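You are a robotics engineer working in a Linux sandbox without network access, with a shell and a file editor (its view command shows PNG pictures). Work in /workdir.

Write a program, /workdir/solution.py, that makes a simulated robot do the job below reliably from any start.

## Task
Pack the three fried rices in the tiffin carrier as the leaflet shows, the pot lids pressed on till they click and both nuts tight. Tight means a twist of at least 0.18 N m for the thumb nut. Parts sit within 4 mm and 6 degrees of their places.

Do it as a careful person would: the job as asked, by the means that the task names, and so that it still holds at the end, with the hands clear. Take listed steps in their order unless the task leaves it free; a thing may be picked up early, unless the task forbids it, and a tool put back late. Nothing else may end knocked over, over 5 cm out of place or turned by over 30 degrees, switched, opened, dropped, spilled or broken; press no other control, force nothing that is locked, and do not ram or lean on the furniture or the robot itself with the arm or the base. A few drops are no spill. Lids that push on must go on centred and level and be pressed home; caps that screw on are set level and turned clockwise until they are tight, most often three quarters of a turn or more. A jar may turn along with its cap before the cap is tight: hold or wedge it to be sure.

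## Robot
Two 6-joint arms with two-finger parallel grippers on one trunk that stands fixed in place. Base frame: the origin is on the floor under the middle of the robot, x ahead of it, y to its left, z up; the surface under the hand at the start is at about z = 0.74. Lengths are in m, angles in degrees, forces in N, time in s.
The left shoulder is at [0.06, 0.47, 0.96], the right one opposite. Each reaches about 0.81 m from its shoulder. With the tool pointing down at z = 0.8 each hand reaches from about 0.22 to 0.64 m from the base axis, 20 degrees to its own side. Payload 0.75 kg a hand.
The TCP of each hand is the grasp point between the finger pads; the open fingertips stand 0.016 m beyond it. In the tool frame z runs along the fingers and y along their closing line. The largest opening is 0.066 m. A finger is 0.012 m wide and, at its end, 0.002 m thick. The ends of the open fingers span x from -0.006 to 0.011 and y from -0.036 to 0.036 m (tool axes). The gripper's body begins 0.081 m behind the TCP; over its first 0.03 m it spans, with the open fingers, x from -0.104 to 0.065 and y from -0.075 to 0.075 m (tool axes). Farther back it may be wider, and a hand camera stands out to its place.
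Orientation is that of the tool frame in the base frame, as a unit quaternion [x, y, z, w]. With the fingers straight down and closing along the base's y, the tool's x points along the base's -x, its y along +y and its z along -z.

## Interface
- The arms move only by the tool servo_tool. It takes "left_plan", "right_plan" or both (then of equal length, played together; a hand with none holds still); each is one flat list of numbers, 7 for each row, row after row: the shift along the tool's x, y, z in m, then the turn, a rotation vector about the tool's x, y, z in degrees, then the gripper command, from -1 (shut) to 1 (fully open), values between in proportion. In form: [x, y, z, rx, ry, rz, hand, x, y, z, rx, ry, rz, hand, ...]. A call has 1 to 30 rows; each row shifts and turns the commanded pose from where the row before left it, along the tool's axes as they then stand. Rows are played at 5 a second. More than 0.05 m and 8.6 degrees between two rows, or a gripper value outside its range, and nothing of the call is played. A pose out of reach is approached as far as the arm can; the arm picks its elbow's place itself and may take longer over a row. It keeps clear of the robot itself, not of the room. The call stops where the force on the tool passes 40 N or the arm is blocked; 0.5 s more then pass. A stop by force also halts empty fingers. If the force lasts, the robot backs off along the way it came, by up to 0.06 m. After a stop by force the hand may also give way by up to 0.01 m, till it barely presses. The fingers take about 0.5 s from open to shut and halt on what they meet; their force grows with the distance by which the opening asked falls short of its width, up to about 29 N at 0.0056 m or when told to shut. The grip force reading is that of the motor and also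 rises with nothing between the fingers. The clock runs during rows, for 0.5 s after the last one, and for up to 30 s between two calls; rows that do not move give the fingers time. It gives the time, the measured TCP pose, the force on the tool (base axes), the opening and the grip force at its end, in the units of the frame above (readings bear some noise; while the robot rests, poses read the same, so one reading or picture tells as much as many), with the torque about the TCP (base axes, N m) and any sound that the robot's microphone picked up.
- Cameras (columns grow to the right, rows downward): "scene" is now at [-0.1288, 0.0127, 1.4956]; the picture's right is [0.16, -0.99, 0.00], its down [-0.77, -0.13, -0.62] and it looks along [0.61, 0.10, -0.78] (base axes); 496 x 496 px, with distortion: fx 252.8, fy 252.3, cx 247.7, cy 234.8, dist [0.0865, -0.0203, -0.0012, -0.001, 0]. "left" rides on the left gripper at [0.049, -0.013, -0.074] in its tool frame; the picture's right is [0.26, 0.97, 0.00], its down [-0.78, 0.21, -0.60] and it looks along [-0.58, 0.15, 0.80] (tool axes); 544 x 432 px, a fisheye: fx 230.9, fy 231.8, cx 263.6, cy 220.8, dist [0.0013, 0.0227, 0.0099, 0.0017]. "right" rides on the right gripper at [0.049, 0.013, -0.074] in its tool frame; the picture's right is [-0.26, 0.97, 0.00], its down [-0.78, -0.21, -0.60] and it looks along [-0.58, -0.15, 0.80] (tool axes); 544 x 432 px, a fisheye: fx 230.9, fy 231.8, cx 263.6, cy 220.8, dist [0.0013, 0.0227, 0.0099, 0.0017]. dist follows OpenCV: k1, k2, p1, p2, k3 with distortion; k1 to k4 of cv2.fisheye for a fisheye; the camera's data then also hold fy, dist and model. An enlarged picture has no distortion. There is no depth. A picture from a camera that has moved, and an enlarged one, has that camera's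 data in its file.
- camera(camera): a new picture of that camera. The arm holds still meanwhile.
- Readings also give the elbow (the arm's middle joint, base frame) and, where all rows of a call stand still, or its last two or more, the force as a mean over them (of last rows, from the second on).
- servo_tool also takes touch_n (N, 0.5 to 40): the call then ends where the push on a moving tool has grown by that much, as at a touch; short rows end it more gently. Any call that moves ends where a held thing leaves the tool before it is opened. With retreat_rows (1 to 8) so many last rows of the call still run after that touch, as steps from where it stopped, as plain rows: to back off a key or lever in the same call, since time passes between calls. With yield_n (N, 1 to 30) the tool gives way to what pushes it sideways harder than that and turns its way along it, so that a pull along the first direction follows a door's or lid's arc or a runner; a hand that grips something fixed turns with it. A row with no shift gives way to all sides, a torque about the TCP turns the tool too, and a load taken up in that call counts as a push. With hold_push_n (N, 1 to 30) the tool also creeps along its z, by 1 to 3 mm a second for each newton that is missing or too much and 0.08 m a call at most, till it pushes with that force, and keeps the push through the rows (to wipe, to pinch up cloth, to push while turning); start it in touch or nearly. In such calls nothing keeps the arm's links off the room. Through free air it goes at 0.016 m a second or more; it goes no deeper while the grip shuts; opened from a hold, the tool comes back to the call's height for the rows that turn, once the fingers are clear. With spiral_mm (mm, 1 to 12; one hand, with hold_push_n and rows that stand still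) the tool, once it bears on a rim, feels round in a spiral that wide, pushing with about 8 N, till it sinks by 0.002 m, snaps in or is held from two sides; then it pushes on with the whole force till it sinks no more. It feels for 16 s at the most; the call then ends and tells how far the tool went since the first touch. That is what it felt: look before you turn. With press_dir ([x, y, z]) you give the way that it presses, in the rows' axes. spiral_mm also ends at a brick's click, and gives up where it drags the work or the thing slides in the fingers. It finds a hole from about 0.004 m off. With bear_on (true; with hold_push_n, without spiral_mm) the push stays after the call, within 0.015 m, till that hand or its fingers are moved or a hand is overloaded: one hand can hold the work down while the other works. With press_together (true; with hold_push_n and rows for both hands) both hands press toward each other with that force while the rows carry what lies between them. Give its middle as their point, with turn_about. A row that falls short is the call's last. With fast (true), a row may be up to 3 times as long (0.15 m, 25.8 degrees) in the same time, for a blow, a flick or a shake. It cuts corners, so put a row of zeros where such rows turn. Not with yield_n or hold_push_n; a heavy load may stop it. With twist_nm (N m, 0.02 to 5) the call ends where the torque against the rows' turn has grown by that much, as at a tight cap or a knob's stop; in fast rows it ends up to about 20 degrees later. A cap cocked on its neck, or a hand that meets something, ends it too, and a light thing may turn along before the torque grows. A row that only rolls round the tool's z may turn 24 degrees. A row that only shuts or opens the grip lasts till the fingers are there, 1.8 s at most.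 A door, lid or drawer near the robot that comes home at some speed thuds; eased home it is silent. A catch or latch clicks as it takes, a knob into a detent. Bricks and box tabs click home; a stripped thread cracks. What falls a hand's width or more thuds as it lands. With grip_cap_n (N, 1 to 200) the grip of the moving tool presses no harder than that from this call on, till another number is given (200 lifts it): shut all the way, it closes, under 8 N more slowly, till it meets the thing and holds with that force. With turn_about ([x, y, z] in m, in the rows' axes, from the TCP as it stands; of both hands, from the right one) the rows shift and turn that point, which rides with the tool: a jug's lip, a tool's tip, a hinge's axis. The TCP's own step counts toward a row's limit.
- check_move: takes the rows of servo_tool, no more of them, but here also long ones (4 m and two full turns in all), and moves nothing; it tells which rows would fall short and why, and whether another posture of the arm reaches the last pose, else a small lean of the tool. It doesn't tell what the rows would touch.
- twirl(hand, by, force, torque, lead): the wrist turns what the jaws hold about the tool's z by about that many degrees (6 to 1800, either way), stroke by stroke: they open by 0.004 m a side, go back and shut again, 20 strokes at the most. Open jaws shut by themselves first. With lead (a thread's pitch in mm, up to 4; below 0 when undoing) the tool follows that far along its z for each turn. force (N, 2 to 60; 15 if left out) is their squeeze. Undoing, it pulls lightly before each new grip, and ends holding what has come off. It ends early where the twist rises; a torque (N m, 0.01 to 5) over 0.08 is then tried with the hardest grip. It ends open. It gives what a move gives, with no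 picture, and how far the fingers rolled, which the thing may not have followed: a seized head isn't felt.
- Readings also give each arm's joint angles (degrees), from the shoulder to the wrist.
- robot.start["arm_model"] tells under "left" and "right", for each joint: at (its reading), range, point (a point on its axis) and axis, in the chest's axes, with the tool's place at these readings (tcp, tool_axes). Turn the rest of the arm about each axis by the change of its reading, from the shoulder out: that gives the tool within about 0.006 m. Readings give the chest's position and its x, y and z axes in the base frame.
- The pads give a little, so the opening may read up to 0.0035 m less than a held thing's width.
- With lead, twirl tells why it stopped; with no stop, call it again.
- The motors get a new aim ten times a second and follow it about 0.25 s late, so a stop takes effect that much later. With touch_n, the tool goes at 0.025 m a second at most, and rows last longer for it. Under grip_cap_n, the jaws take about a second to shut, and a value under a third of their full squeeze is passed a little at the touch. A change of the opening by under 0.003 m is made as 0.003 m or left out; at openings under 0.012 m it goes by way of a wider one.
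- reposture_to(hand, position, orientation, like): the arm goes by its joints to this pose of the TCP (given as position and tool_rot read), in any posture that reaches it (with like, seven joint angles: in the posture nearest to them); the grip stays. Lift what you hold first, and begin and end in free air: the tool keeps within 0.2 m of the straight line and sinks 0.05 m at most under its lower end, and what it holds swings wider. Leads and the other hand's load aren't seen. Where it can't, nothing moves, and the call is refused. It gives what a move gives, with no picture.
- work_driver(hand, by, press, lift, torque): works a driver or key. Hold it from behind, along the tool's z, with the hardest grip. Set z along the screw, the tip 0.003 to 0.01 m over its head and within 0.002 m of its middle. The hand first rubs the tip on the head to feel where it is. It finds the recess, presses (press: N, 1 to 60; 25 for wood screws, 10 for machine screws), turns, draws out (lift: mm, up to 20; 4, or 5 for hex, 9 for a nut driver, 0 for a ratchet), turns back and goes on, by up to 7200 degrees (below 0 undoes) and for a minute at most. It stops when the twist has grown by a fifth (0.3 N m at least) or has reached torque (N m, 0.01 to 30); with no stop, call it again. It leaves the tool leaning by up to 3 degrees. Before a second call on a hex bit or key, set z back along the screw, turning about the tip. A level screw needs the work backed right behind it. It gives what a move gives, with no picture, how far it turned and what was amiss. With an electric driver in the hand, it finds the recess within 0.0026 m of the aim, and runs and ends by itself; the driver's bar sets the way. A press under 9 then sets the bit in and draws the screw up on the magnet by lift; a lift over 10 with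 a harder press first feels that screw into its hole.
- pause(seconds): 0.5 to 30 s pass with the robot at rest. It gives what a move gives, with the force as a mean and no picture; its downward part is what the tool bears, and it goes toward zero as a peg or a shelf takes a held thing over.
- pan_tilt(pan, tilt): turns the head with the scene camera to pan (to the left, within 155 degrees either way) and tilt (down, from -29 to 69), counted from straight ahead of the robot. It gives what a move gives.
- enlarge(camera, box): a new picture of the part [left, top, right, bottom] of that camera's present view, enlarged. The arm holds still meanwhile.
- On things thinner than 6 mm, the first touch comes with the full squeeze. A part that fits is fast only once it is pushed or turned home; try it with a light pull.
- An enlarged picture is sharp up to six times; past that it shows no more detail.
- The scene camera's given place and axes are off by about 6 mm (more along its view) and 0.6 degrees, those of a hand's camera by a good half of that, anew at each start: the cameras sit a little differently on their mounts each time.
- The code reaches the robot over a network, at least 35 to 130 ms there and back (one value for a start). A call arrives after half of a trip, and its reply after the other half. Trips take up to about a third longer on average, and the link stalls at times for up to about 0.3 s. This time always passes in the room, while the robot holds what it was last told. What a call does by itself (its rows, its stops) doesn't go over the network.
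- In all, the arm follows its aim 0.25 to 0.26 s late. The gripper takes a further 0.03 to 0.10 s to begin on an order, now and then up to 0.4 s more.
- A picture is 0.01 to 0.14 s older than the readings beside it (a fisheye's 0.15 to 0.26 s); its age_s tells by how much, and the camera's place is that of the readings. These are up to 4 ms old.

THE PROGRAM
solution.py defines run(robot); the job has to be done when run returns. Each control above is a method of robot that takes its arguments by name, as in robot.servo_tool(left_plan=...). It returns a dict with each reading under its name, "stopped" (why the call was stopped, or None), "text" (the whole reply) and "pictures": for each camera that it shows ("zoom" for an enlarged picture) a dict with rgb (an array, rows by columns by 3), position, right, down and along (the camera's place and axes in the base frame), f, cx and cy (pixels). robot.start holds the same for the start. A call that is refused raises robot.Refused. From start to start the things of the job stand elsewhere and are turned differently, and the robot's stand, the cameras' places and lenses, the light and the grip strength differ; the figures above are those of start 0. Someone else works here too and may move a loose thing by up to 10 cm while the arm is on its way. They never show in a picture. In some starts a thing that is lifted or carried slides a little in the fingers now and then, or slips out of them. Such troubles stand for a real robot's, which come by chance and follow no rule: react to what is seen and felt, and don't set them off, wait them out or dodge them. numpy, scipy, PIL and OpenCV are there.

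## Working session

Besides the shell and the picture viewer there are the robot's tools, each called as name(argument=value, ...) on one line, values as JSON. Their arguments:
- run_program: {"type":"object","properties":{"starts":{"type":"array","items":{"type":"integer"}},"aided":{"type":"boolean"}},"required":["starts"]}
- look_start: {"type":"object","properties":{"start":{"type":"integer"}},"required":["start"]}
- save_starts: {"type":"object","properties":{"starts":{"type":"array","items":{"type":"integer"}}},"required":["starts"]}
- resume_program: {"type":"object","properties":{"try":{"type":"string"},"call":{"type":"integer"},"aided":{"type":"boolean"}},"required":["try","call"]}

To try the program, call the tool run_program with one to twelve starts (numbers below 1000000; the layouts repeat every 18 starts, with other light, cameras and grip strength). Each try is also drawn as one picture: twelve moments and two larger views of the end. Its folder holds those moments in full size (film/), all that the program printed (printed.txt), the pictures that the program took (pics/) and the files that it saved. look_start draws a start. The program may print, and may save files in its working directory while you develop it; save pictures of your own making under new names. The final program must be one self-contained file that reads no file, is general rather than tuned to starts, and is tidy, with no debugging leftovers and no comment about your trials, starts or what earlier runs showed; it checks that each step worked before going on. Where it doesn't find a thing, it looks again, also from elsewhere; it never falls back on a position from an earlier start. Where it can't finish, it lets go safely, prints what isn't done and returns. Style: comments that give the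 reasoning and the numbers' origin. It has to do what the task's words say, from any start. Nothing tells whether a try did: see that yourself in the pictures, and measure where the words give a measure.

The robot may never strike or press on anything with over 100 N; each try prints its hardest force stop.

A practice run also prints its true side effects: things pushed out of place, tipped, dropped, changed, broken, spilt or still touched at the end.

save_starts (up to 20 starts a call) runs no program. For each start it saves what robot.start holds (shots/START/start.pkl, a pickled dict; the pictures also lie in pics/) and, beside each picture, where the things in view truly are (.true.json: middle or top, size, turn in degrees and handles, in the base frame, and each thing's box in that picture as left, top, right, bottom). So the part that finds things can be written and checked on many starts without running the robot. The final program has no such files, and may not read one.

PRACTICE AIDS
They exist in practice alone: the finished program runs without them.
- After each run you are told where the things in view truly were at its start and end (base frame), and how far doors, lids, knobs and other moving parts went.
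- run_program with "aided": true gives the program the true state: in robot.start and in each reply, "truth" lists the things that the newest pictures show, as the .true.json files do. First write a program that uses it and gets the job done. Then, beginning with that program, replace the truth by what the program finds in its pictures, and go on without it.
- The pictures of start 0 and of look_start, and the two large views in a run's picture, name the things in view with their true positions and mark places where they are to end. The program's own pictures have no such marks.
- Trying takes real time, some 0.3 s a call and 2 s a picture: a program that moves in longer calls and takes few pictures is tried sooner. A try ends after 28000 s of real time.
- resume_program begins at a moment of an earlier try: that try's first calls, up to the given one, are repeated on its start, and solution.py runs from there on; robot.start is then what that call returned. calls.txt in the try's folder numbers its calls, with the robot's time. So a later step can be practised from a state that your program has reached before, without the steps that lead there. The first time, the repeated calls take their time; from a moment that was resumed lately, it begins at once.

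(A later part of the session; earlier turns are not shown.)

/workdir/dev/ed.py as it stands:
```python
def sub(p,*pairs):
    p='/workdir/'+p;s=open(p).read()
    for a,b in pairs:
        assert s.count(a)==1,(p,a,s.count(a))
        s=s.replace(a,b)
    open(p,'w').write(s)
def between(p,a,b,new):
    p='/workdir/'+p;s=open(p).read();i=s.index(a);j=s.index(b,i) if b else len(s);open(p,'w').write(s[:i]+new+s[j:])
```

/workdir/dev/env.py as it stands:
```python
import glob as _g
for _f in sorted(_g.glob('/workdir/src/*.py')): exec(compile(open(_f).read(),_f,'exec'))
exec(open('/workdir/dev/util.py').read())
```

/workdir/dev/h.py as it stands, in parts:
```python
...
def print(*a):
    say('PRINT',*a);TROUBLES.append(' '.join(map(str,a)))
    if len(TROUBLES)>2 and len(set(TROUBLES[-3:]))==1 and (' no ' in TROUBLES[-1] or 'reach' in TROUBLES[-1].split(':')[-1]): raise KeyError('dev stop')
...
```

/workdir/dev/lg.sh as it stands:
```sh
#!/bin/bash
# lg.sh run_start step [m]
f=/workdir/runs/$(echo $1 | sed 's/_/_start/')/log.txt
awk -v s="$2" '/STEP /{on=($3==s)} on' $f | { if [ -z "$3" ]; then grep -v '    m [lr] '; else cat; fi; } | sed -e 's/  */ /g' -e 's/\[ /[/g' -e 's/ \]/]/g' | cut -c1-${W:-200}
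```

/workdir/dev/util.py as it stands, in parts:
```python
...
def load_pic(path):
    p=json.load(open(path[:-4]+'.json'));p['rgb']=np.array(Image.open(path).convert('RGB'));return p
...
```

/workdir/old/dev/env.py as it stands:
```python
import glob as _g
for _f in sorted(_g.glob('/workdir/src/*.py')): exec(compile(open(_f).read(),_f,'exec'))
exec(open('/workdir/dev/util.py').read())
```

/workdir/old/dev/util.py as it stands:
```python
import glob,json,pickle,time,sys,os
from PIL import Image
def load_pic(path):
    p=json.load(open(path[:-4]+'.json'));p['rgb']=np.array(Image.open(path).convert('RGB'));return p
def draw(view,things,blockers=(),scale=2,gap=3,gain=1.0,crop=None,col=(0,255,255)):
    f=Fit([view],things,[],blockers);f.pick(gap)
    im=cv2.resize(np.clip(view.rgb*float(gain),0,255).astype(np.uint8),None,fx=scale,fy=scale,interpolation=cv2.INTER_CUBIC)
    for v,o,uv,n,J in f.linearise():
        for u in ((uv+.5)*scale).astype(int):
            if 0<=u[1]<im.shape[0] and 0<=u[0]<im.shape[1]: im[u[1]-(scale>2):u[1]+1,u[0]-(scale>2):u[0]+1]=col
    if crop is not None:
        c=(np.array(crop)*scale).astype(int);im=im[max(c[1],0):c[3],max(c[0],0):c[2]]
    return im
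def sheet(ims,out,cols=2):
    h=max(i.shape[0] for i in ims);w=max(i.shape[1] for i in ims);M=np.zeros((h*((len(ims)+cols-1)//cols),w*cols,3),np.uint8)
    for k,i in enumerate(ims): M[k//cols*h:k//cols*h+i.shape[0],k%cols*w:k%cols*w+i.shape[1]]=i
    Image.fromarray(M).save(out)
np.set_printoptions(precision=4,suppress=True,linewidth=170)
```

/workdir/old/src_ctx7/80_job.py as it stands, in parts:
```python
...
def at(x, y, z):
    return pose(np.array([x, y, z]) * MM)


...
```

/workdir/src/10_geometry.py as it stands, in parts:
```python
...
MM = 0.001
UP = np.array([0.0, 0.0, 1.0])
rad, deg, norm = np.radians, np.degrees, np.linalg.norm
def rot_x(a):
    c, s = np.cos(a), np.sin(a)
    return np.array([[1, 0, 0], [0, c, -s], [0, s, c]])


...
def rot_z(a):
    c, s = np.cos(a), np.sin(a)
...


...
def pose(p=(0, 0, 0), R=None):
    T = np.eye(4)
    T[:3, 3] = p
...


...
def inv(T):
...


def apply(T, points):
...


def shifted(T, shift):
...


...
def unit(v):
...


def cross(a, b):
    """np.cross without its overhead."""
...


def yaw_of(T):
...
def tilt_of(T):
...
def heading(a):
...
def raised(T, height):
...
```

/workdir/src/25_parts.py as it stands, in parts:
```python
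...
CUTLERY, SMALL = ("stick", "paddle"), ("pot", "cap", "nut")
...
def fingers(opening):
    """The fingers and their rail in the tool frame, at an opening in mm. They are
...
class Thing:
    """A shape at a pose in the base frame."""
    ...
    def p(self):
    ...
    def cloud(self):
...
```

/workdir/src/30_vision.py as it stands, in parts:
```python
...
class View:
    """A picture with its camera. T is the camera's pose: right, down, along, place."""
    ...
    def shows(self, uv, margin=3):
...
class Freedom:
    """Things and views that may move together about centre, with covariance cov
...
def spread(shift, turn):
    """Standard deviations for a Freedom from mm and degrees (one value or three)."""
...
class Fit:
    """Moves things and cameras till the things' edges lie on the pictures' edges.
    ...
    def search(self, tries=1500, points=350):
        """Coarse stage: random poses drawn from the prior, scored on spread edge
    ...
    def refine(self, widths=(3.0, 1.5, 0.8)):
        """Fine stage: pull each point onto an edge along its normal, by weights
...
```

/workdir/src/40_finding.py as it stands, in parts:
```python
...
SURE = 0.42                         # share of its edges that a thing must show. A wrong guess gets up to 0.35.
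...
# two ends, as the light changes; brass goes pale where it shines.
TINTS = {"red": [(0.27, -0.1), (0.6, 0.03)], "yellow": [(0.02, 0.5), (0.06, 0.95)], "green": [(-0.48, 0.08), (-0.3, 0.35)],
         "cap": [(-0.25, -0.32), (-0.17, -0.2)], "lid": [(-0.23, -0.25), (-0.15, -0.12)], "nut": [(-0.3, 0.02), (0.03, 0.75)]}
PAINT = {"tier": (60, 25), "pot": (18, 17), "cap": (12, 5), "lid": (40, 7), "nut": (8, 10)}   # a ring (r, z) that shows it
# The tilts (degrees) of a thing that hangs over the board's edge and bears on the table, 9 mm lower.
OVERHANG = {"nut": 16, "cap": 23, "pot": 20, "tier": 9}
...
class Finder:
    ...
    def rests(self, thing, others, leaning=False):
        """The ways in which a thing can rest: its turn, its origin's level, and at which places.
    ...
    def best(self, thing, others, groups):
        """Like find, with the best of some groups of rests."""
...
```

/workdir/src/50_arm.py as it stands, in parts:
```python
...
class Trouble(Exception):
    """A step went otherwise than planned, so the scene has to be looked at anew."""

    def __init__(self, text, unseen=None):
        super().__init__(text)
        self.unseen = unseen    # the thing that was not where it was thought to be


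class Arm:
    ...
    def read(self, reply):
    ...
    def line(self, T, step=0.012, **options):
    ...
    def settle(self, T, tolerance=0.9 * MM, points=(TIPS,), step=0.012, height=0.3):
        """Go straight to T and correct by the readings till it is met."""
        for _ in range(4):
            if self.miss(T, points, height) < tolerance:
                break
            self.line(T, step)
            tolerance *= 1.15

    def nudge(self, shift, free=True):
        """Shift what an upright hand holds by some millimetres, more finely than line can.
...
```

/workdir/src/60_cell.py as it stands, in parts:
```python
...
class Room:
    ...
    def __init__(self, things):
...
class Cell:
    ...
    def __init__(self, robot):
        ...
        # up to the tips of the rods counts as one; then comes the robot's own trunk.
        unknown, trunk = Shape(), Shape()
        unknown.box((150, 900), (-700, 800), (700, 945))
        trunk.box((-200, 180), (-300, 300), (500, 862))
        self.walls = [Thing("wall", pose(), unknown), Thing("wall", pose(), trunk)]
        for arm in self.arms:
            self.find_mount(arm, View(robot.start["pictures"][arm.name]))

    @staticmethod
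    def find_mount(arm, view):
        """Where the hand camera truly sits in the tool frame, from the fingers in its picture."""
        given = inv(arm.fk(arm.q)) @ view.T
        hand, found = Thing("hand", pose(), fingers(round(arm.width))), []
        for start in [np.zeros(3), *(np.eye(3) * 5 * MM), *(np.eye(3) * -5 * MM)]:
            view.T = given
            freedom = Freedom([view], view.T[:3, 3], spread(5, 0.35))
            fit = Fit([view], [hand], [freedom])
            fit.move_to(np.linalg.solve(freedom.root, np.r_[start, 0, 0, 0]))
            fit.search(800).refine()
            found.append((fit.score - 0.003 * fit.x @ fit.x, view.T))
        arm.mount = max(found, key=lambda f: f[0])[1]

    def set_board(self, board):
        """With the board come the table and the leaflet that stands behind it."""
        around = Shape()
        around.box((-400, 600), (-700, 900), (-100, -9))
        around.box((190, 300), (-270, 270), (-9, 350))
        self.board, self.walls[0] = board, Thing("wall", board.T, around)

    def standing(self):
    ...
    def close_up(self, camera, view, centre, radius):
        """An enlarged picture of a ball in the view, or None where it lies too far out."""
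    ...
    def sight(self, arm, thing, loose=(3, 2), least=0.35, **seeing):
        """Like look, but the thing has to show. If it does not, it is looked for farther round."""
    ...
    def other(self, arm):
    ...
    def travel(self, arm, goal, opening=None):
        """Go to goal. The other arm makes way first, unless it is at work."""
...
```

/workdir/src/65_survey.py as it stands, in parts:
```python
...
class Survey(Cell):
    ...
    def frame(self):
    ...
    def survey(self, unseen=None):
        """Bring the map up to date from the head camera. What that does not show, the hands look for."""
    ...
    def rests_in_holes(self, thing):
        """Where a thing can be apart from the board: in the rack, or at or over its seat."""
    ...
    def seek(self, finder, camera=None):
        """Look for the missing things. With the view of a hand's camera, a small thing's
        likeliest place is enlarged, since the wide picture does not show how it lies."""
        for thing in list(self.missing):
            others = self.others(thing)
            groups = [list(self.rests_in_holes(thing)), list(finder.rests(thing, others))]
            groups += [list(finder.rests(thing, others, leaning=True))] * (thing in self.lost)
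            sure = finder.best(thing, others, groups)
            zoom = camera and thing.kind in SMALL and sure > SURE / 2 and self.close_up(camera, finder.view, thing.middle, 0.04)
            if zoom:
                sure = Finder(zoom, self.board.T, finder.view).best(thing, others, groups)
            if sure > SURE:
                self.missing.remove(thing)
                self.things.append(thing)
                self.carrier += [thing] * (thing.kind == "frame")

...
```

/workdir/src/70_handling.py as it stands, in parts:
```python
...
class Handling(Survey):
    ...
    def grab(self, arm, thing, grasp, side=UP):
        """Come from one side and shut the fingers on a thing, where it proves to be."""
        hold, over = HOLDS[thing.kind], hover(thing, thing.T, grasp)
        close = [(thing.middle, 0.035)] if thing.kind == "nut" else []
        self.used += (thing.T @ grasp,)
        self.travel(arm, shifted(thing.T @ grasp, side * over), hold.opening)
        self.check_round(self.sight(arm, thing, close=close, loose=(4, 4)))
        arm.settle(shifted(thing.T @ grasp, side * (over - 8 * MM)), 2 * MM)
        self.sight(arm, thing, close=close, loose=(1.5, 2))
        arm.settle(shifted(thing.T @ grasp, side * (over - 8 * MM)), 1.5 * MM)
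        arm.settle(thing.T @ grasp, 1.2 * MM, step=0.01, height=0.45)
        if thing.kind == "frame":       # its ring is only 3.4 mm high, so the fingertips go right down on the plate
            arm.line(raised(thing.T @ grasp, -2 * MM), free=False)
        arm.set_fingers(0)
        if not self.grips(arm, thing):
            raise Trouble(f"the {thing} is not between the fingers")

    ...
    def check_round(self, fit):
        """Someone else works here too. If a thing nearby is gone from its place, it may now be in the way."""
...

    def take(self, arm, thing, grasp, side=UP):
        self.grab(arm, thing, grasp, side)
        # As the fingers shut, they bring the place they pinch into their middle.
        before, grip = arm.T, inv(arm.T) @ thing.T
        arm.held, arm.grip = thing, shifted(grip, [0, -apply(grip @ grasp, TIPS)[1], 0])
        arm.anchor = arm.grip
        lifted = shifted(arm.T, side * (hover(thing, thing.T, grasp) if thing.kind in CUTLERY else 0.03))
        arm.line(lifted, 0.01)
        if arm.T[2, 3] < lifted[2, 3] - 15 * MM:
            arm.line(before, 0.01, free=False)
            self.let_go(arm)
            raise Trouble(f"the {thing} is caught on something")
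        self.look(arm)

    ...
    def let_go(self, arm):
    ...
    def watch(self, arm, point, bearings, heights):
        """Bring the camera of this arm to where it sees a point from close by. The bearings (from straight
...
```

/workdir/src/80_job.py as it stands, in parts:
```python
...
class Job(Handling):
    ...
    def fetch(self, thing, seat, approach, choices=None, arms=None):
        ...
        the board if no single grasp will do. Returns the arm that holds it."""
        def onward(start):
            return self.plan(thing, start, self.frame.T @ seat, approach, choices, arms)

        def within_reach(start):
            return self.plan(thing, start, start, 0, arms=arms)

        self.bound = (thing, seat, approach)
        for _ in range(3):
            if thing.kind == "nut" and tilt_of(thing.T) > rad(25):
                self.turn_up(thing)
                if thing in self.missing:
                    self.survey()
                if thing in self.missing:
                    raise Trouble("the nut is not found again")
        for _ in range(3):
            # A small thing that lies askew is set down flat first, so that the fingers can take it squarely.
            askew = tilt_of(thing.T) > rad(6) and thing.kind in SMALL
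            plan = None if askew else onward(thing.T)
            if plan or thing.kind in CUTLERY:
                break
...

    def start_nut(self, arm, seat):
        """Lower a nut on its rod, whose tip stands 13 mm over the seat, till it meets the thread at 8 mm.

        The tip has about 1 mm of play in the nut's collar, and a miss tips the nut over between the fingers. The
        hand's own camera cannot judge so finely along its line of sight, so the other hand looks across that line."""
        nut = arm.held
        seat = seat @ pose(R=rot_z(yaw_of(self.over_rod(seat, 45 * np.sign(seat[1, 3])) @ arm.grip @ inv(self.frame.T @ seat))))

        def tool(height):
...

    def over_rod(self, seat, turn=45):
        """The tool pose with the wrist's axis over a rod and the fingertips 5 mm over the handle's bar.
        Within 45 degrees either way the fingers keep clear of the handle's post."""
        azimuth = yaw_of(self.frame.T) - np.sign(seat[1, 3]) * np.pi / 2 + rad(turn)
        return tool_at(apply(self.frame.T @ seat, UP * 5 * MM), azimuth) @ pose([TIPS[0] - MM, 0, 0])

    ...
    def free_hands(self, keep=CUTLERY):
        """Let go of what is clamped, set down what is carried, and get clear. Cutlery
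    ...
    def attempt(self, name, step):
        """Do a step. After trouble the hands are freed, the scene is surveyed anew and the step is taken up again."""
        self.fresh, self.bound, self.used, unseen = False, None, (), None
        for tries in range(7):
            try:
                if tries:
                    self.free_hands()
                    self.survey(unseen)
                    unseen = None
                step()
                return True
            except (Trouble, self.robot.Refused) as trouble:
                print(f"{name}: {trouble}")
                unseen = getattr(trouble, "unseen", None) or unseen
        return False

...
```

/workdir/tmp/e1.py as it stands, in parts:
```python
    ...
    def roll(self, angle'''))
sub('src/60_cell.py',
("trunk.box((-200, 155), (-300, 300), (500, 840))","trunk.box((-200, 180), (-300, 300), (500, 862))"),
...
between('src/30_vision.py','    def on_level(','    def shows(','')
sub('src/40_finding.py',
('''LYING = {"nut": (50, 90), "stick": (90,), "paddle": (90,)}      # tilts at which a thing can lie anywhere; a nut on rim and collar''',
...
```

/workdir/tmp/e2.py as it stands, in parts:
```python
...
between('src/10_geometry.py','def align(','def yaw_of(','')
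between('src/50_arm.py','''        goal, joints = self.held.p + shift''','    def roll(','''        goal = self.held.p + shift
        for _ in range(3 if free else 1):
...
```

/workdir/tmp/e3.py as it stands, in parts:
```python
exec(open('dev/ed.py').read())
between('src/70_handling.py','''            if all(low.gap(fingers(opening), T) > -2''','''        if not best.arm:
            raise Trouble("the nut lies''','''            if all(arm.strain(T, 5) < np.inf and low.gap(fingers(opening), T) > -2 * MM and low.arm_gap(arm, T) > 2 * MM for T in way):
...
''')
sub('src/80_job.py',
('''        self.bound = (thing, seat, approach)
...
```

View /workdir/tmp/a.png

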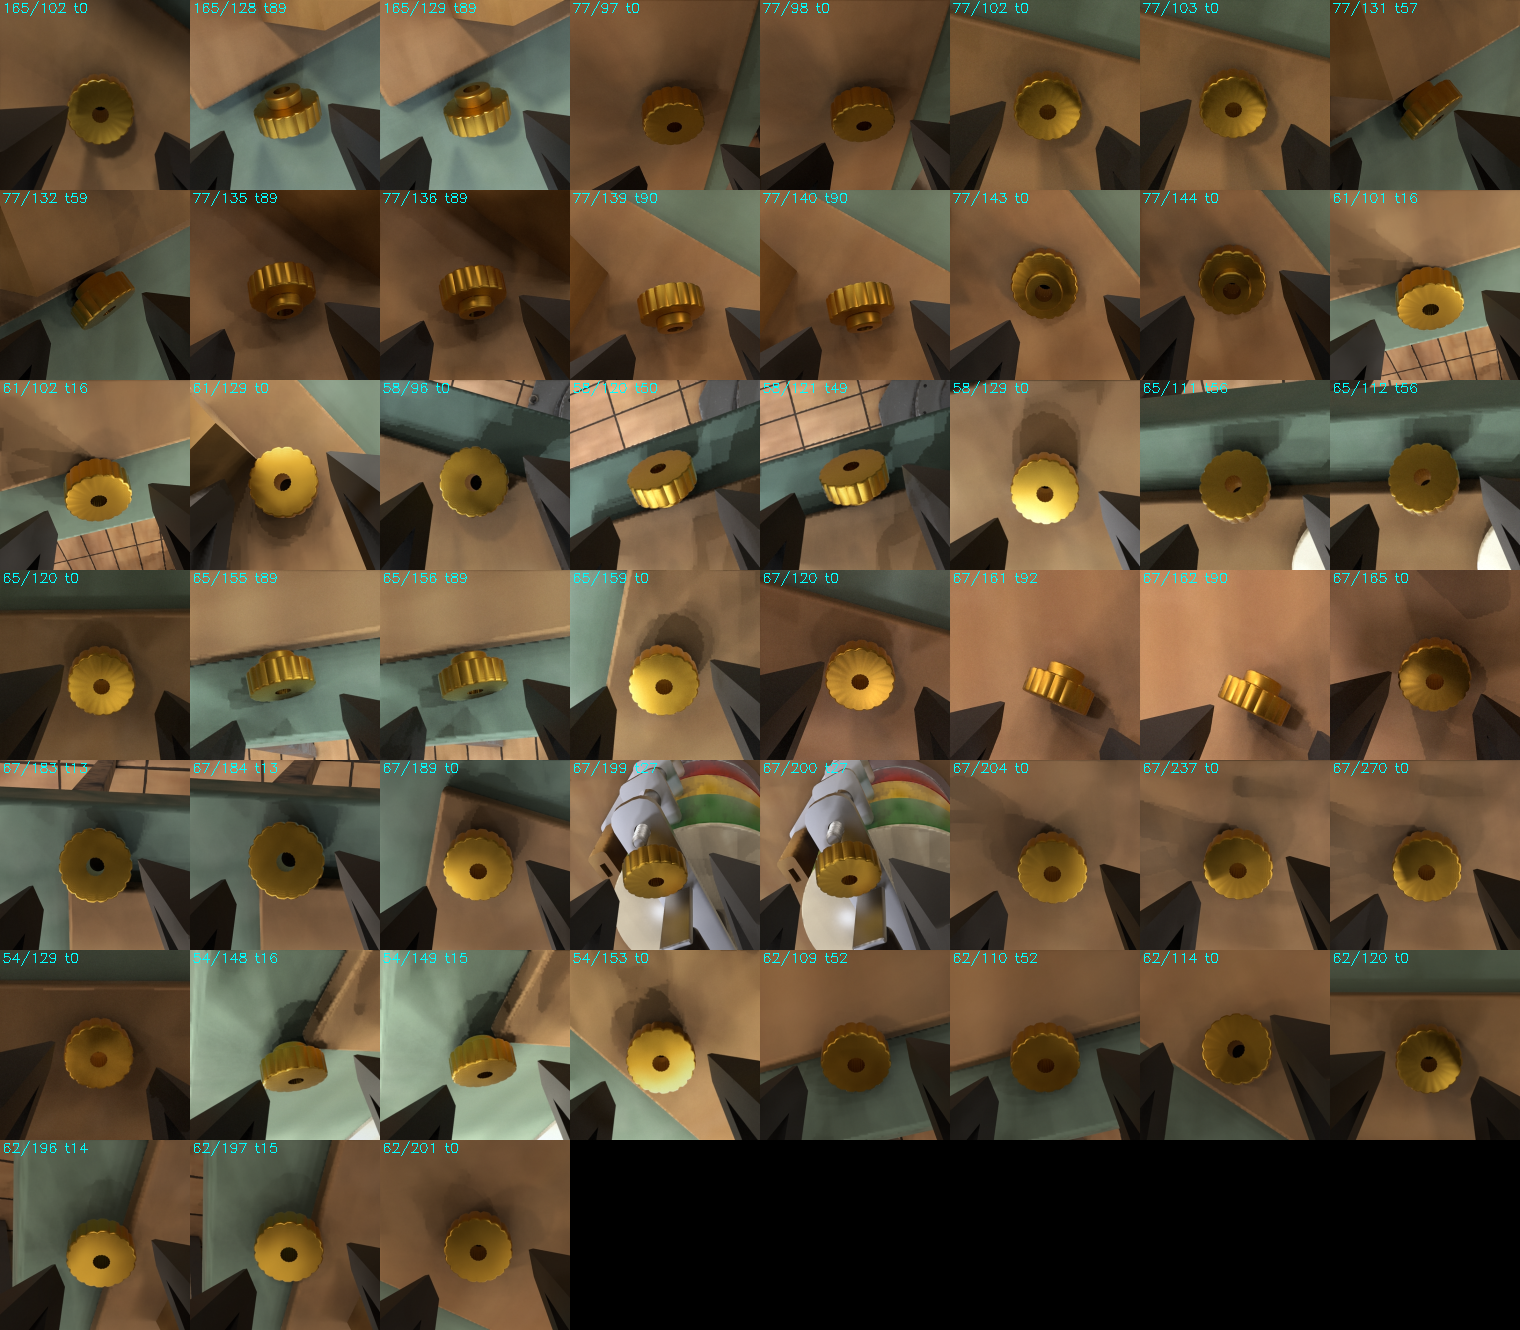

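```bash
cd /workdir; cat > dev/n4.py <<'E'
exec(open('/workdir/dev/env.py').read());np.set_printoptions(precision=2,suppress=True,linewidth=170)
D=[d for d in pickle.load(open('tmp/grabs.pkl','rb')) if d['sup']>.3]
FLIP=pose(UP*19.5*MM,rot_x(np.pi));out=[]
for d in D:
    v=View(load_pic(d['file']),d['T']);r=[]
    for F in (np.eye(4),FLIP):
        nut=Thing('nut',d['nut']@F)
        f=Fit([v],[nut],[Freedom([nut],nut.middle,spread(2,4))],[Thing('hand',d['hand'],fingers(36))]).search(800).refine()
        r+=[f.score,(f.hit-.3).sum(),f.near]
    out.append((r[3]-r[0],r[4]-r[1],f"{d['st']}/{d['n']} t{deg(tilt_of(d['nut'])):.0f} {np.array(r)}"))
for a,b,s in sorted(out,key=lambda o:-o[1])[:22]: print(f'{a:.2f} {b:.0f}',s)
print(np.median([o[1] for o in out]))
E
python dev/n4.py; cat tmp/f1.txt tmp/f2.txt
```

```text
0.01 29 77/143 t0 [ 0.52 53.59  0.66  0.53 82.82  0.71]
0.01 28 77/144 t0 [ 0.5  49.64  0.65  0.52 77.48  0.68]
0.08 24 77/140 t90 [ 0.38 18.95  0.54  0.46 42.72  0.67]
0.07 22 77/139 t90 [ 0.39 21.56  0.54  0.46 43.78  0.68]
-0.01 9 67/161 t92 [ 0.58 64.9   0.75  0.57 74.12  0.68]
-0.03 9 67/162 t90 [ 0.67 86.12  0.81  0.65 95.08  0.72]
-0.01 3 77/131 t57 [ 0.52 50.14  0.64  0.51 53.14  0.6 ]
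-0.04 -15 77/136 t89 [ 0.45 41.18  0.65  0.41 25.99  0.57]
-0.11 -18 61/129 t0 [ 0.46 34.61  0.65  0.35 16.32  0.45]
-0.12 -20 67/183 t13 [ 0.47 35.68  0.65  0.35 15.29  0.47]
-0.11 -20 77/132 t59 [ 0.58 63.33  0.73  0.46 42.87  0.57]
-0.06 -23 77/135 t89 [ 0.45 43.64  0.66  0.39 20.9   0.57]
-0.12 -23 62/114 t0 [ 0.46 36.41  0.66  0.35 13.64  0.44]
-0.12 -24 58/96 t0 [ 0.45 32.85  0.64  0.33  9.09  0.45]
-0.12 -25 67/166 t0 [ 0.46 40.23  0.67  0.34 14.92  0.49]
-0.13 -25 62/115 t0 [ 0.49 42.06  0.67  0.35 16.65  0.47]
-0.11 -28 165/102 t0 [ 0.4  22.38  0.63  0.28 -5.54  0.41]
-0.13 -28 65/111 t56 [ 0.47 40.62  0.64  0.33 12.38  0.47]
-0.09 -30 165/128 t89 [ 0.48 50.74  0.67  0.39 21.12  0.55]
-0.13 -30 67/165 t0 [ 0.47 41.28  0.65  0.33 11.47  0.49]
-0.13 -31 77/103 t0 [ 0.45 36.67  0.65  0.32  6.07  0.45]
-0.14 -31 65/112 t56 [ 0.46 40.03  0.63  0.32  8.71  0.45]
-41.20115490385621
017_165:1 | missing | [] | nut 0.73 [-1.  0.] t0/0 z749 | nut 0.42 [ 90. 136.] t44/0 z754
017_54:1 | missing | [] | nut 0.75 [-2. -4.] t14/15 z742 | nut 0.43 [-2.  0.] t0/0 z749
Traceback (most recent call last):
  File "/workdir/dev/t12.py", line 11, in <module>
    if not d['things']:
           ~^^^^^^^^^^
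KeyError: 'things'
017_65:1 | missing | [] | nut 0.68 [ 0. -0.] t58/57 z748 | nut 0.62 [ 1. -1.] t90/90 z753
014_48:1 | missing | [] | nut 0.74 [-1.  0.] t0/0 z749 | nut 0.59 [0. 0.] t52/46 z747
```

```bash
cd /workdir; sed -i "s/if not d\['things'\]:/if not d.get('things'):/" dev/t12.py; python - <<'E'
exec(open('dev/ed.py').read())
sub('src/50_arm.py',('''    def __init__(self, text, unseen=None):
        super().__init__(text)
        self.unseen = unseen    # the thing that was not where it was thought to be
''','''    def __init__(self, text, unseen=None, mapped=False):
        super().__init__(text)
        self.unseen = unseen    # the thing that was not where it was thought to be
        self.mapped = mapped    # whether the map shows already how things stand now
'''))
sub('src/60_cell.py',('''        arm.mount = max(found, key=lambda f: f[0])[1]
''','''        arm.mount, arm.lens = max(found, key=lambda f: f[0])[1], view
'''))
sub('src/70_handling.py',('''        self.check_round(self.sight(arm, thing, close=close, loose=(4, 4)))
''','''        fit = self.sight(arm, thing, close=close, loose=(4, 4))
        self.check_round(fit)
        if close:
            self.check_side(arm, thing, fit.views[-1])
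'''),
('''    def take(self, arm, thing, grasp, side=UP):''','''    @staticmethod
    def check_side(arm, nut, view):
        """From afar a nut's collar hardly shows. In a close-up, it is tried on both sides of the rim."""
        given, floor, scores = nut.T, nut.cloud[:, 2].min(), []
        for nut.T in (given, given @ pose(UP * 19.5 * MM, rot_x(np.pi))):
            fit = Fit([view], [nut], [Freedom([nut], nut.middle, spread(2, 4))], [Thing("hand", arm.T, fingers(round(arm.width)))])
            scores.append(fit.search(800).refine().score + fit.near)
        if scores[1] > scores[0]:
            way = view.T[:3, 3] - nut.middle
            nut.T, nut.level = shifted(nut.T, way / way[2] * (floor - nut.cloud[:, 2].min())), False
            raise Trouble("the nut lies the other way round", mapped=True)
        nut.T = given

    def take(self, arm, thing, grasp, side=UP):'''))
between('src/80_job.py','    def start_nut(self, arm, seat):','    def over_rod(','''    def gauge(self, arm, helper, seat):
        """How far (mm) the nut in the hand is from its seat, to about 0.5 mm.

        In a close-up from each hand the nut is compared with the rod beside it. That tells their offset
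        across the line of sight only, and it takes both pictures to tell all of it."""
        nut, goal, rows, sums = arm.held, (self.frame.T @ seat)[:3, 3], [], []
        for a in (arm, helper):
            nut.T, hand = arm.T @ arm.grip, Thing("hand", arm.T, fingers(round(arm.width)))
            a.lens.T = a.T @ a.mount
            view = self.close_up(a.name, a.lens, nut.p, 0.03)
            if view is None:
                raise Trouble("the nut is out of the other hand's sight")
            along = unit(nut.p - view.T[:3, 3])

            def fit(things, members, shift, swing=0):
                cov = np.zeros((6, 6))
                cov[:3, :3] = (np.eye(3) - np.outer(along, along)) * (shift * MM) ** 2
                cov[3:, 3:] = (np.outer(arm.T[:3, 1], arm.T[:3, 1]) + 0.03 * np.eye(3)) * rad(swing) ** 2
                return Fit([view], things, [Freedom(members, nut.middle, cov)], self.carrier + [nut, hand]).search(800).refine()

            if a is arm:
                fit([t for t in self.carrier if t.kind in ("frame", "handle")], [view, nut, hand], 1.5)
            else:
                fit([self.frame], [view], 1.5)
                fit([nut, hand], [nut, hand], 3)
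            if fit([nut], [nut], 1.5, swing=4).score < 0.2:
                raise Trouble("the nut has slipped in the fingers")
            level = unit(cross(along, UP))
            # The hand's own camera looks down too steeply to tell much by the nut's height in its picture.
            rows += [level, cross(level, along) * (0.15 if a is arm else 1)]
            sums += [row @ (nut.p - goal) for row in rows[-2:]]
        off = np.linalg.lstsq(rows, sums, rcond=None)[0]
        nut.T = pose(goal + off, nut.T[:3, :3])
        arm.grip = inv(arm.T) @ nut.T
        return off / MM

    def start_nut(self, arm, seat):
        """Lower a nut on its rod, whose tip stands 13 mm over the seat, till it meets the thread at 8 mm.

        The tip has about 1 mm of play in the nut's collar, and a miss tips the nut over between the fingers. The
        hand's own camera cannot judge so finely along its line of sight, so the other hand looks across that line."""
        nut = arm.held
        seat = seat @ pose(R=rot_z(yaw_of(self.over_rod(seat, 45 * np.sign(seat[1, 3])) @ arm.grip @ inv(self.frame.T @ seat))))

        def tool(height):
            return self.frame.T @ raised(seat, height * MM) @ inv(arm.grip)

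        def move_to(height):
            arm.nudge(UP * (tool(height)[2, 3] - arm.T[2, 3]), free=False)

        def centre(goal):
            for _ in range(7):
                miss = goal - self.gauge(arm, helper, seat)
                if tilt_of(-tool(0)) > rad(25):
                    raise Trouble("the nut has swung too far in the fingers")
                if tilt_of(nut.T) > rad(3.5) or norm(miss[:2]) > 4:
                    arm.settle(tool(21), 0.8 * MM, [arm.grip[:3, 3], -0.05 * UP])
                elif norm(miss[:2]) > 0.5 or abs(miss[2]) > 1.8:
                    arm.nudge(miss * MM)
                else:
                    break

        def sinks(height, most):
            move_to(height)
            off = self.gauge(arm, helper, seat)
            return off[2] < most and norm(off[:2]) < 2.6 and tilt_of(nut.T) < rad(10)

        self.travel(arm, tool(28))
        helper = self.watch(self.other(arm), apply(self.frame.T @ seat, UP * 15 * MM), [100, 110, 120, 132], [20, 27, 35])
        if not helper:
            raise Trouble("the other hand cannot get a view of the rod")
        for aside in [np.zeros(3)] * 2 + [0.9 * heading(a) for a in rad([180, 90, 270, 0, 135, 225, 45, 315])]:
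            if not aside.any():
                self.sight(arm, self.frame, loose=(1.5, 1), least=0.25, close=[(nut.p, 0.03)], helper=helper)
                arm.settle(tool(20), 1.5 * MM, [arm.grip[:3, 3], -0.05 * UP])
            centre(aside + 17 * UP)
            if sinks(10, 12.6) and sinks(6.5, 11.2):
                return self.let_go(arm)
            move_to(21)
        raise Trouble("the nut does not go on its rod")

''')
sub('src/80_job.py',('''        self.fresh, self.bound, self.used, unseen = False, None, (), None
        for tries in range(7):
            try:
                if tries:
                    self.free_hands()
                    self.survey(unseen)
                    unseen = None
''','''        self.fresh, self.bound, self.used, unseen, mapped = False, None, (), None, True
        for _ in range(9):
            try:
                if not mapped:
                    self.free_hands()
                    self.survey(unseen)
                    unseen = None
'''),
('''                unseen = getattr(trouble, "unseen", None) or unseen
''','''                unseen, mapped = getattr(trouble, "unseen", None) or unseen, getattr(trouble, "mapped", False)
'''),
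('''        for _ in range(3):
            if thing.kind == "nut" and tilt_of''','''        for _ in range(4):
            if thing.kind == "nut" and tilt_of'''),
('''        for _ in range(3):
            # A small thing''','''        if thing.kind == "nut" and tilt_of(thing.T) > rad(25):
            raise Trouble("the nut keeps falling on its side", mapped=True)
        for _ in range(3):
            # A small thing'''))
E
cat > dev/n5.py <<'E'
"""the gauge of src on the stored hovers"""
exec(open('/workdir/dev/env.py').read());np.set_printoptions(precision=1,suppress=True,linewidth=170)
from types import SimpleNamespace as NS
D=pickle.load(open('/workdir/tmp/nuts.pkl','rb'))
for d in [d for d in D if d['touch']][::2]:
    th=[Thing(k,T,colour=c) for k,c,T,h in d['things']];nut=[t for t,x in zip(th,d['things']) if x[3]][0];frame=[t for t in th if t.kind=='frame'][0]
    c=Job.__new__(Job);c.carrier=[frame]+[t for t in th if t not in(nut,frame) and t.kind!='board' and norm(t.p[:2]-frame.p[:2])<.09]
    V={n:View(load_pic(d['files'][i]),T) for n,i,T in zip('ab',(1,3),d['T'])};c.close_up=lambda n,*a:V[n]
    arm=NS(name='a',held=nut,T=d['hand'],grip=inv(d['hand'])@nut.T,width=26,lens=NS(),mount=np.eye(4));h=NS(name='b',T=np.eye(4),mount=np.eye(4),lens=NS())
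    t0=time.time()
    try: e=c.gauge(arm,h,at(0,76 if d['side']=='left' else -76,174.8))
    except Trouble as t: print(d['st'],d['n'],t);continue
    if e[2]<12.6: print(d['st'],d['side'][0],d['n'],e,'t%.0f'%deg(tilt_of(nut.T)),f'{time.time()-t0:.1f}s')
E
python dev/n5.py; cat tmp/f2.txt
```

```text
77 l 122 [-1.1 -0.1  9.8] t2 0.2s
61 l 119 [-0.6 -0.1  9.6] t0 0.2s
61 r 143 [ 0.9 -2.  10.9] t2 0.3s
58 l 111 [-0.9  0.  10.9] t3 0.2s
58 r 136 [-0.9  0.5  8.1] t2 0.3s
65 l 139 [ 1.5 -2.   9.4] t1 0.2s
65 l 146 [-0.4 -0.   3.6] t1 0.3s
65 r 165 [0.1 0.4 9.8] t2 0.3s
67 l 174 [-0.1  0.1 11.1] t3 0.2s
67 r 196 [ 3.5  0.7 11.2] t7 0.2s
67 r 222 [ 0.6  0.3 11.7] t1 0.3s
67 r 285 [ 0.1 -0.4  9.4] t1 0.2s
54 r 178 [-0.6 -1.2 11.4] t1 0.2s
017_65:1 | missing | [] | nut 0.68 [ 0. -0.] t58/57 z748 | nut 0.62 [ 1. -1.] t90/90 z753
014_48:1 | missing | [] | nut 0.74 [-1.  0.] t0/0 z749 | nut 0.59 [0. 0.] t52/46 z747
017_67:1 | missing | [] | stick 0.83 [27. 96.] t90/0 z752 | nut 0.71 [-1. -0.] t0/0 z749 | nut 0.69 [-3.  2.] t14/15 z742
Traceback (most recent call last):
  File "/workdir/dev/t12.py", line 11, in <module>
    if not d['things']:
           ~^^^^^^^^^^
KeyError: 'things'
```

```bash
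cd /workdir; python - <<'E'
exec(open('dev/ed.py').read())
sub('src/40_finding.py',
('''"nut": [(-0.3, 0.02), (0.03, 0.75)]}
PAINT = {"tier": (60, 25), "pot": (18, 17), "cap": (12, 5), "lid": (40, 7), "nut": (8, 10)}   # a ring (r, z) that shows it
''','''"nut": BRASS, "stick": BRASS}
# A ring (r, z) on each kind that shows its colour.
PAINT = {"tier": (60, 25), "pot": (18, 17), "cap": (12, 5), "lid": (40, 7), "nut": (8, 10), "stick": (1.5, 174)}
'''),
('''TINTS = {"red"''','''BRASS = [(-0.3, 0.02), (0.03, 0.75)]
TINTS = {"red"'''))
sub('src/65_survey.py',('''            groups = [list(self.rests_in_holes(thing)), list(finder.rests(thing, others))]
            groups += [list(finder.rests(thing, others, leaning=True))] * (thing in self.lost)
''','''            groups = [list(self.rests_in_holes(thing))]
            # Any straight edge is somewhat like a lying stick, so cutlery that shows in a hole is taken to be there.
            if thing.kind not in CUTLERY or finder.best(thing, others, groups) < SURE:
                groups += [list(finder.rests(thing, others, leaning)) for leaning in {False, thing in self.lost}]
'''))
sub('src/80_job.py',('''            if a is arm:
                fit([t for t in self.carrier if t.kind in ("frame", "handle")], [view, nut, hand], 1.5)
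            else:
                fit([self.frame], [view], 1.5)
''','''            fit([t for t in self.carrier if t.kind in ("frame", "handle")], [view] + [nut, hand] * (a is arm), 1.5)
            if a is helper:
                fit([self.frame], [view], 0.5)
'''))
E
sed -i 's/\[::2\]:/:/; s/if e\[2\]<12.6: print(d.*/print(f"{d[\x27st\x27]}{d[\x27side\x27][0]}{d[\x27n\x27]}",*e.round(1),end=" | ")/' dev/n5.py; python dev/n5.py &  python dev/t12.py 017_67:1; wait
```

```text
165l111 1.2 -0.6 12.8 | 165l112 0.9 0.1 17.5 | 165l119 -1.0 -1.0 12.2 | 165l120 0.4 1.3 5.4 | 77l108 0.6 0.6 13.3 | 77l109 0.4 0.7 14.7 | 77l114 0.9 -0.3 13.1 | 77l115 1.7 -0.4 20.5 | 77l117 2.4 -0.1 13.1 | 77l118 3.1 -0.8 19.1 | 77l122 -1.0 -0.1 8.7 | 77l123 -1.0 -0.4 6.5 | 77r151 0.5 0.5 11.9 | 77r152 0.6 0.5 10.6 | 61l114 0.3 -0.8 12.9 | 61l115 1.9 0.7 18.8 | 61l119 -0.4 -0.2 8.2 | 61l120 -0.3 -0.2 6.1 | 61r143 0.9 -2.0 9.1 | 61r144 0.7 -2.2 5.3 | 58l105 -0.7 -1.1 13.4 | 58l106 0.4 -1.0 20.5 | 58l111 -0.9 -0.0 9.5 | 58l112 -1.2 -0.3 8.4 | 58r136 -1.0 0.5 6.7 | 58r137 -1.0 0.6 6.8 | 65l130 1.0 -0.8 12.8 | 65l131 1.0 -1.5 22.6 | 65l133 1.1 -1.2 13.9 | 65l134 1.2 -1.6 21.6 | 65l139 1.0 -1.7 13.6 | 65l140 1.9 -1.7 19.4 | 65l146 -0.1 -0.2 8.6 | 65l147 -0.7 0.3 9.5 | 65r165 0.1 0.4 11.4 | 65r166 -0.3 0.7 10.0 | 67l129 0.4 -0.0 13.4 | 67l130 1.0 -0.5 22.0 | 67l132 1.4 -1.4 13.0 | 67l133 1.4 -1.7 21.0 | 67l140 3.6 -2.5 13.4 | 67l141 3.3 -2.9 19.9 | 67l148 -1.1 0.3 14.6 | 67l149 -1.3 -0.2 25.6 | 67l151 0.8 1.0 15.0 | 67l152 0.8 -0.4 13.6 | 67l174 -0.1 0.1 9.7 | 67l175 -0.1 -0.0 10.3 | 67r196 4.4 1.0 12.1 | 67r197 4.6 0.9 7.8 | 67r212 1.2 0.6 13.1 | 67r213 1.3 0.6 19.6 | 67r215 1.7 0.8 13.0 | 67r216 0.9 0.4 18.7 | 67r219 2.2 0.5 13.3 | 67r220 1.8 0.2 20.2 | 67r222 0.6 0.3 12.9 | 67r223 0.6 -0.2 21.8 | 67r227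 1.6 1.6 13.2 | 67r228 2.1 1.9 19.6 | 67r233 1.1 -1.1 13.2 | 67r242 1.3 -0.3 12.7 | 67r243 0.4 -0.8 17.6 | 67r249 2.5 1.3 13.4 | 67r250 0.5 0.1 18.9 | 67r254 1.5 0.2 13.6 | 67r255 1.3 -0.8 18.3 | 67r258 0.6 0.1 12.7 | 67r259 0.8 0.6 21.0 | 67r261 1.6 1.4 13.4 | 67r262 1.4 1.4 22.4 | 67r267 1.3 -0.6 13.3 | 67r277 1.4 0.4 13.1 | 67r278 1.6 0.4 21.0 | 67r285 0.2 -0.4 7.6 | 67r286 -0.1 -0.4 7.5 | 54l139 0.4 -0.5 12.4 | 54l140 -0.1 -0.2 8.1 | 54r158 0.2 -0.7 13.0 | 54r159 0.4 0.1 13.9 | 54r162 0.3 0.3 16.6 | 54r163 0.0 -0.4 18.7 | 54r170 1.1 0.3 13.0 | 54r171 0.9 2.2 18.8 | 54r178 -0.6 -1.2 10.5 | 54r179 -0.4 -1.3 9.5 | 62l129 1.6 -1.3 13.4 | 62l130 1.0 -2.4 22.0 | 62l137 0.6 -1.1 13.5 | 62l138 0.9 -1.9 14.9 | 62l140 0.7 -1.0 13.5 | 62l141 0.0 -1.1 17.6 | 62l148 -0.6 -2.0 13.5 | 62l149 -0.8 -1.8 16.4 | 62l156 1.0 -0.6 13.3 | 62l157 0.5 -0.3 20.0 | 62l160 1.2 -3.2 13.4 | 62l171 1.0 -1.0 13.2 | 62l172 0.2 -1.6 20.5 | 62l175 1.8 -2.4 13.1 | 62l176 1.1 -1.9 17.6 | 62l178 1.6 -1.0 12.9 | 62l179 0.9 -0.6 18.1 | 62l181 -0.5 -0.6 13.7 | 62l182 -1.4 -0.2 20.0 | 62l187 0.8 -0.3 14.5 | 62l188 0.8 -0.3 12.7 | 62r211 1.7 0.7 12.9 | 62r212 2.4 0.7 19.5 | 62r214 1.0 1.0 13.3 | 62r215 1.5 0.9 16.9 | 62r217 1.8 0.2 13.2 | 62r218 3.3 -0.4 21.0 | 62r220 0.7 0.6 12.6 | 62r221 1.0 -0.2 15.4 | 62r223 1.4 0.3 14.1 | 62r224 2.4 -0.3 19.7 | 62r230 2.2 -1.1 12.8 | 017_67:1 | missing | [] | nut 0.71 [-1. -0.] t0/0 z749 | nut 0.69 [-3.  2.] t15/15 z742
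```

```bash
cd /workdir; python - <<'E'
exec(open('dev/ed.py').read())
sub('src/80_job.py',("if sinks(10, 12.6) and sinks(6.5, 11.2):","if sinks(10, 12.4) and sinks(6.5, 11):"))
E
for f in runs/*/log.txt; do grep -H -B3 "STOPPED.*left the tool" $f | grep -v "    m " | grep -o "^[^ ]*\] L.*held.*@.*\|^[^ ]*\] *STOPPED.*hand)" | sed 's/runs.//;s/.log.txt//;s/ L[0-9]* \(.\) sc.*@/ \1 @/;s/  */ /g' | tr '\n' ' '; grep -h "PRINT.*left the tool" $f | cut -d: -f1 | cut -d' ' -f3- | tr '\n' ';'; grep -q "left the tool" $f && echo; done; echo; W=160 dev/lg.sh 017_67 17 | grep -v "^\S* L[0-9]* . sc[0-9.]* d[^|]*$" | head -24; grep -l "STEP 5" runs/*/log.txt | wc -l; grep -h "^\[[0-9]*\] GRAB" runs/*/log.txt | wc -l
```

```text
010_start19-[90] l @[ 96. 407.1 14.2] t1.4 010_start19:[94] STOPPED stopped in row 9 (left hand) 010_start19-[441] r @[ 4.1 -75.6 188.6] t10.3 010_start19-[443] r @[ -1.1 -75.8 193. ] t11.2 010_start19:[448] STOPPED stopped in row 14 (right hand) 
010_start34:[440] STOPPED stopped in row 6 (right hand) 
013_start47-[1766] r @[ -2.9 -74.7 192.3] t3.7 013_start47:[1770] STOPPED stopped in row 4 (right hand) the right nut;
014_start147:[1035] STOPPED stopped in row 3 (left hand) 
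014_start37:[792] STOPPED stopped in row 7 (left hand) the left nut;
014_start42-[1676] r @[-109.8 -378.9 27.8] t1.4 014_start42:[1679] STOPPED stopped in row 6 (right hand) the left nut;
014_start51:[1570] STOPPED stopped in row 4 (left hand) the left nut;
017_start165:[1199] STOPPED stopped in row 7 (right hand) the right nut;
017_start56-[231] l @[175.2 337.7 14.6] t1.8 017_start56:[234] STOPPED stopped in row 6 (left hand) the red tier;
017_start65-[384] r @[ 83.4 -233.1 24.2] t1.5 017_start65:[387] STOPPED stopped in row 5 (right hand) 017_start65-[828] r @[ -44.8 -171.2 22.5] t0.5 017_start65:[831] STOPPED stopped in row 5 (right hand) 017_start65:[2006] STOPPED stopped in row 8 (right hand) the yellow tier;the carrier lid;the paddle;

[3008] STEP 17 the paddle
[3008] FETCH paddle [82. -26. 4.] 0.084
[3008] GRAB right paddle [-0. -6.3 139.7] [0. 0. 1.]
[3008] q [9. 38. 73. 38. 62. -88.] lean 35.0
[3022] L309 r sc0.63 d[1.9 -2. 1.9][-0.2 0.3 -0.] | paddle 0.62/75 [5.4 -2.1 2.9] y-0.0 t6.6
[3024] L310 r sc0.65 d[-0.1 -0.6 -0.5][0.1 -0. -0.] | paddle 0.50/79 [1. -0.7 -0.] y-4.1 t10.8
[3030] PRINT the paddle: the paddle is not between the fingers
[3030] FREE_HANDS
[3032] SURVEY None
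[3038] LOSE paddle
[3038] find paddle 0.59 [583.7 -271.6 749.] y-9 t0
[3038] cpu 3 missing []
[3038] FETCH paddle [82. -26. 4.] 0.084
[3038] GRAB right paddle [-0. -12. 135.7] [0. 0. 1.]
[3038] q [8. 38. 74. 38. 62. 91.] lean 35.0
[3049] L311 r sc0.64 d[-0.1 1.3 1.8][-0.3 0.1 -0.1] | paddle 0.19/18 [2. -0.3 0.2] y6.0 t2.4
[3049] L312 r sc0.66 d[-0. 0.4 0.2][-0.1 0. 0.] | paddle 0.00/0 [2.4 -1.1 -0.8] y5.5 t4.4
[3049] PRINT the paddle: the paddle is not seen where it was
[3049] FREE_HANDS
[3052] SURVEY paddle
[3058] LOSE paddle
[3058] find paddle 0.58 [583.6 -271.5 749.] y-9 t0
[3058] cpu 3 missing []
[3058] FETCH paddle [82. -26. 29.] 0.059000000000000004
23
549
```

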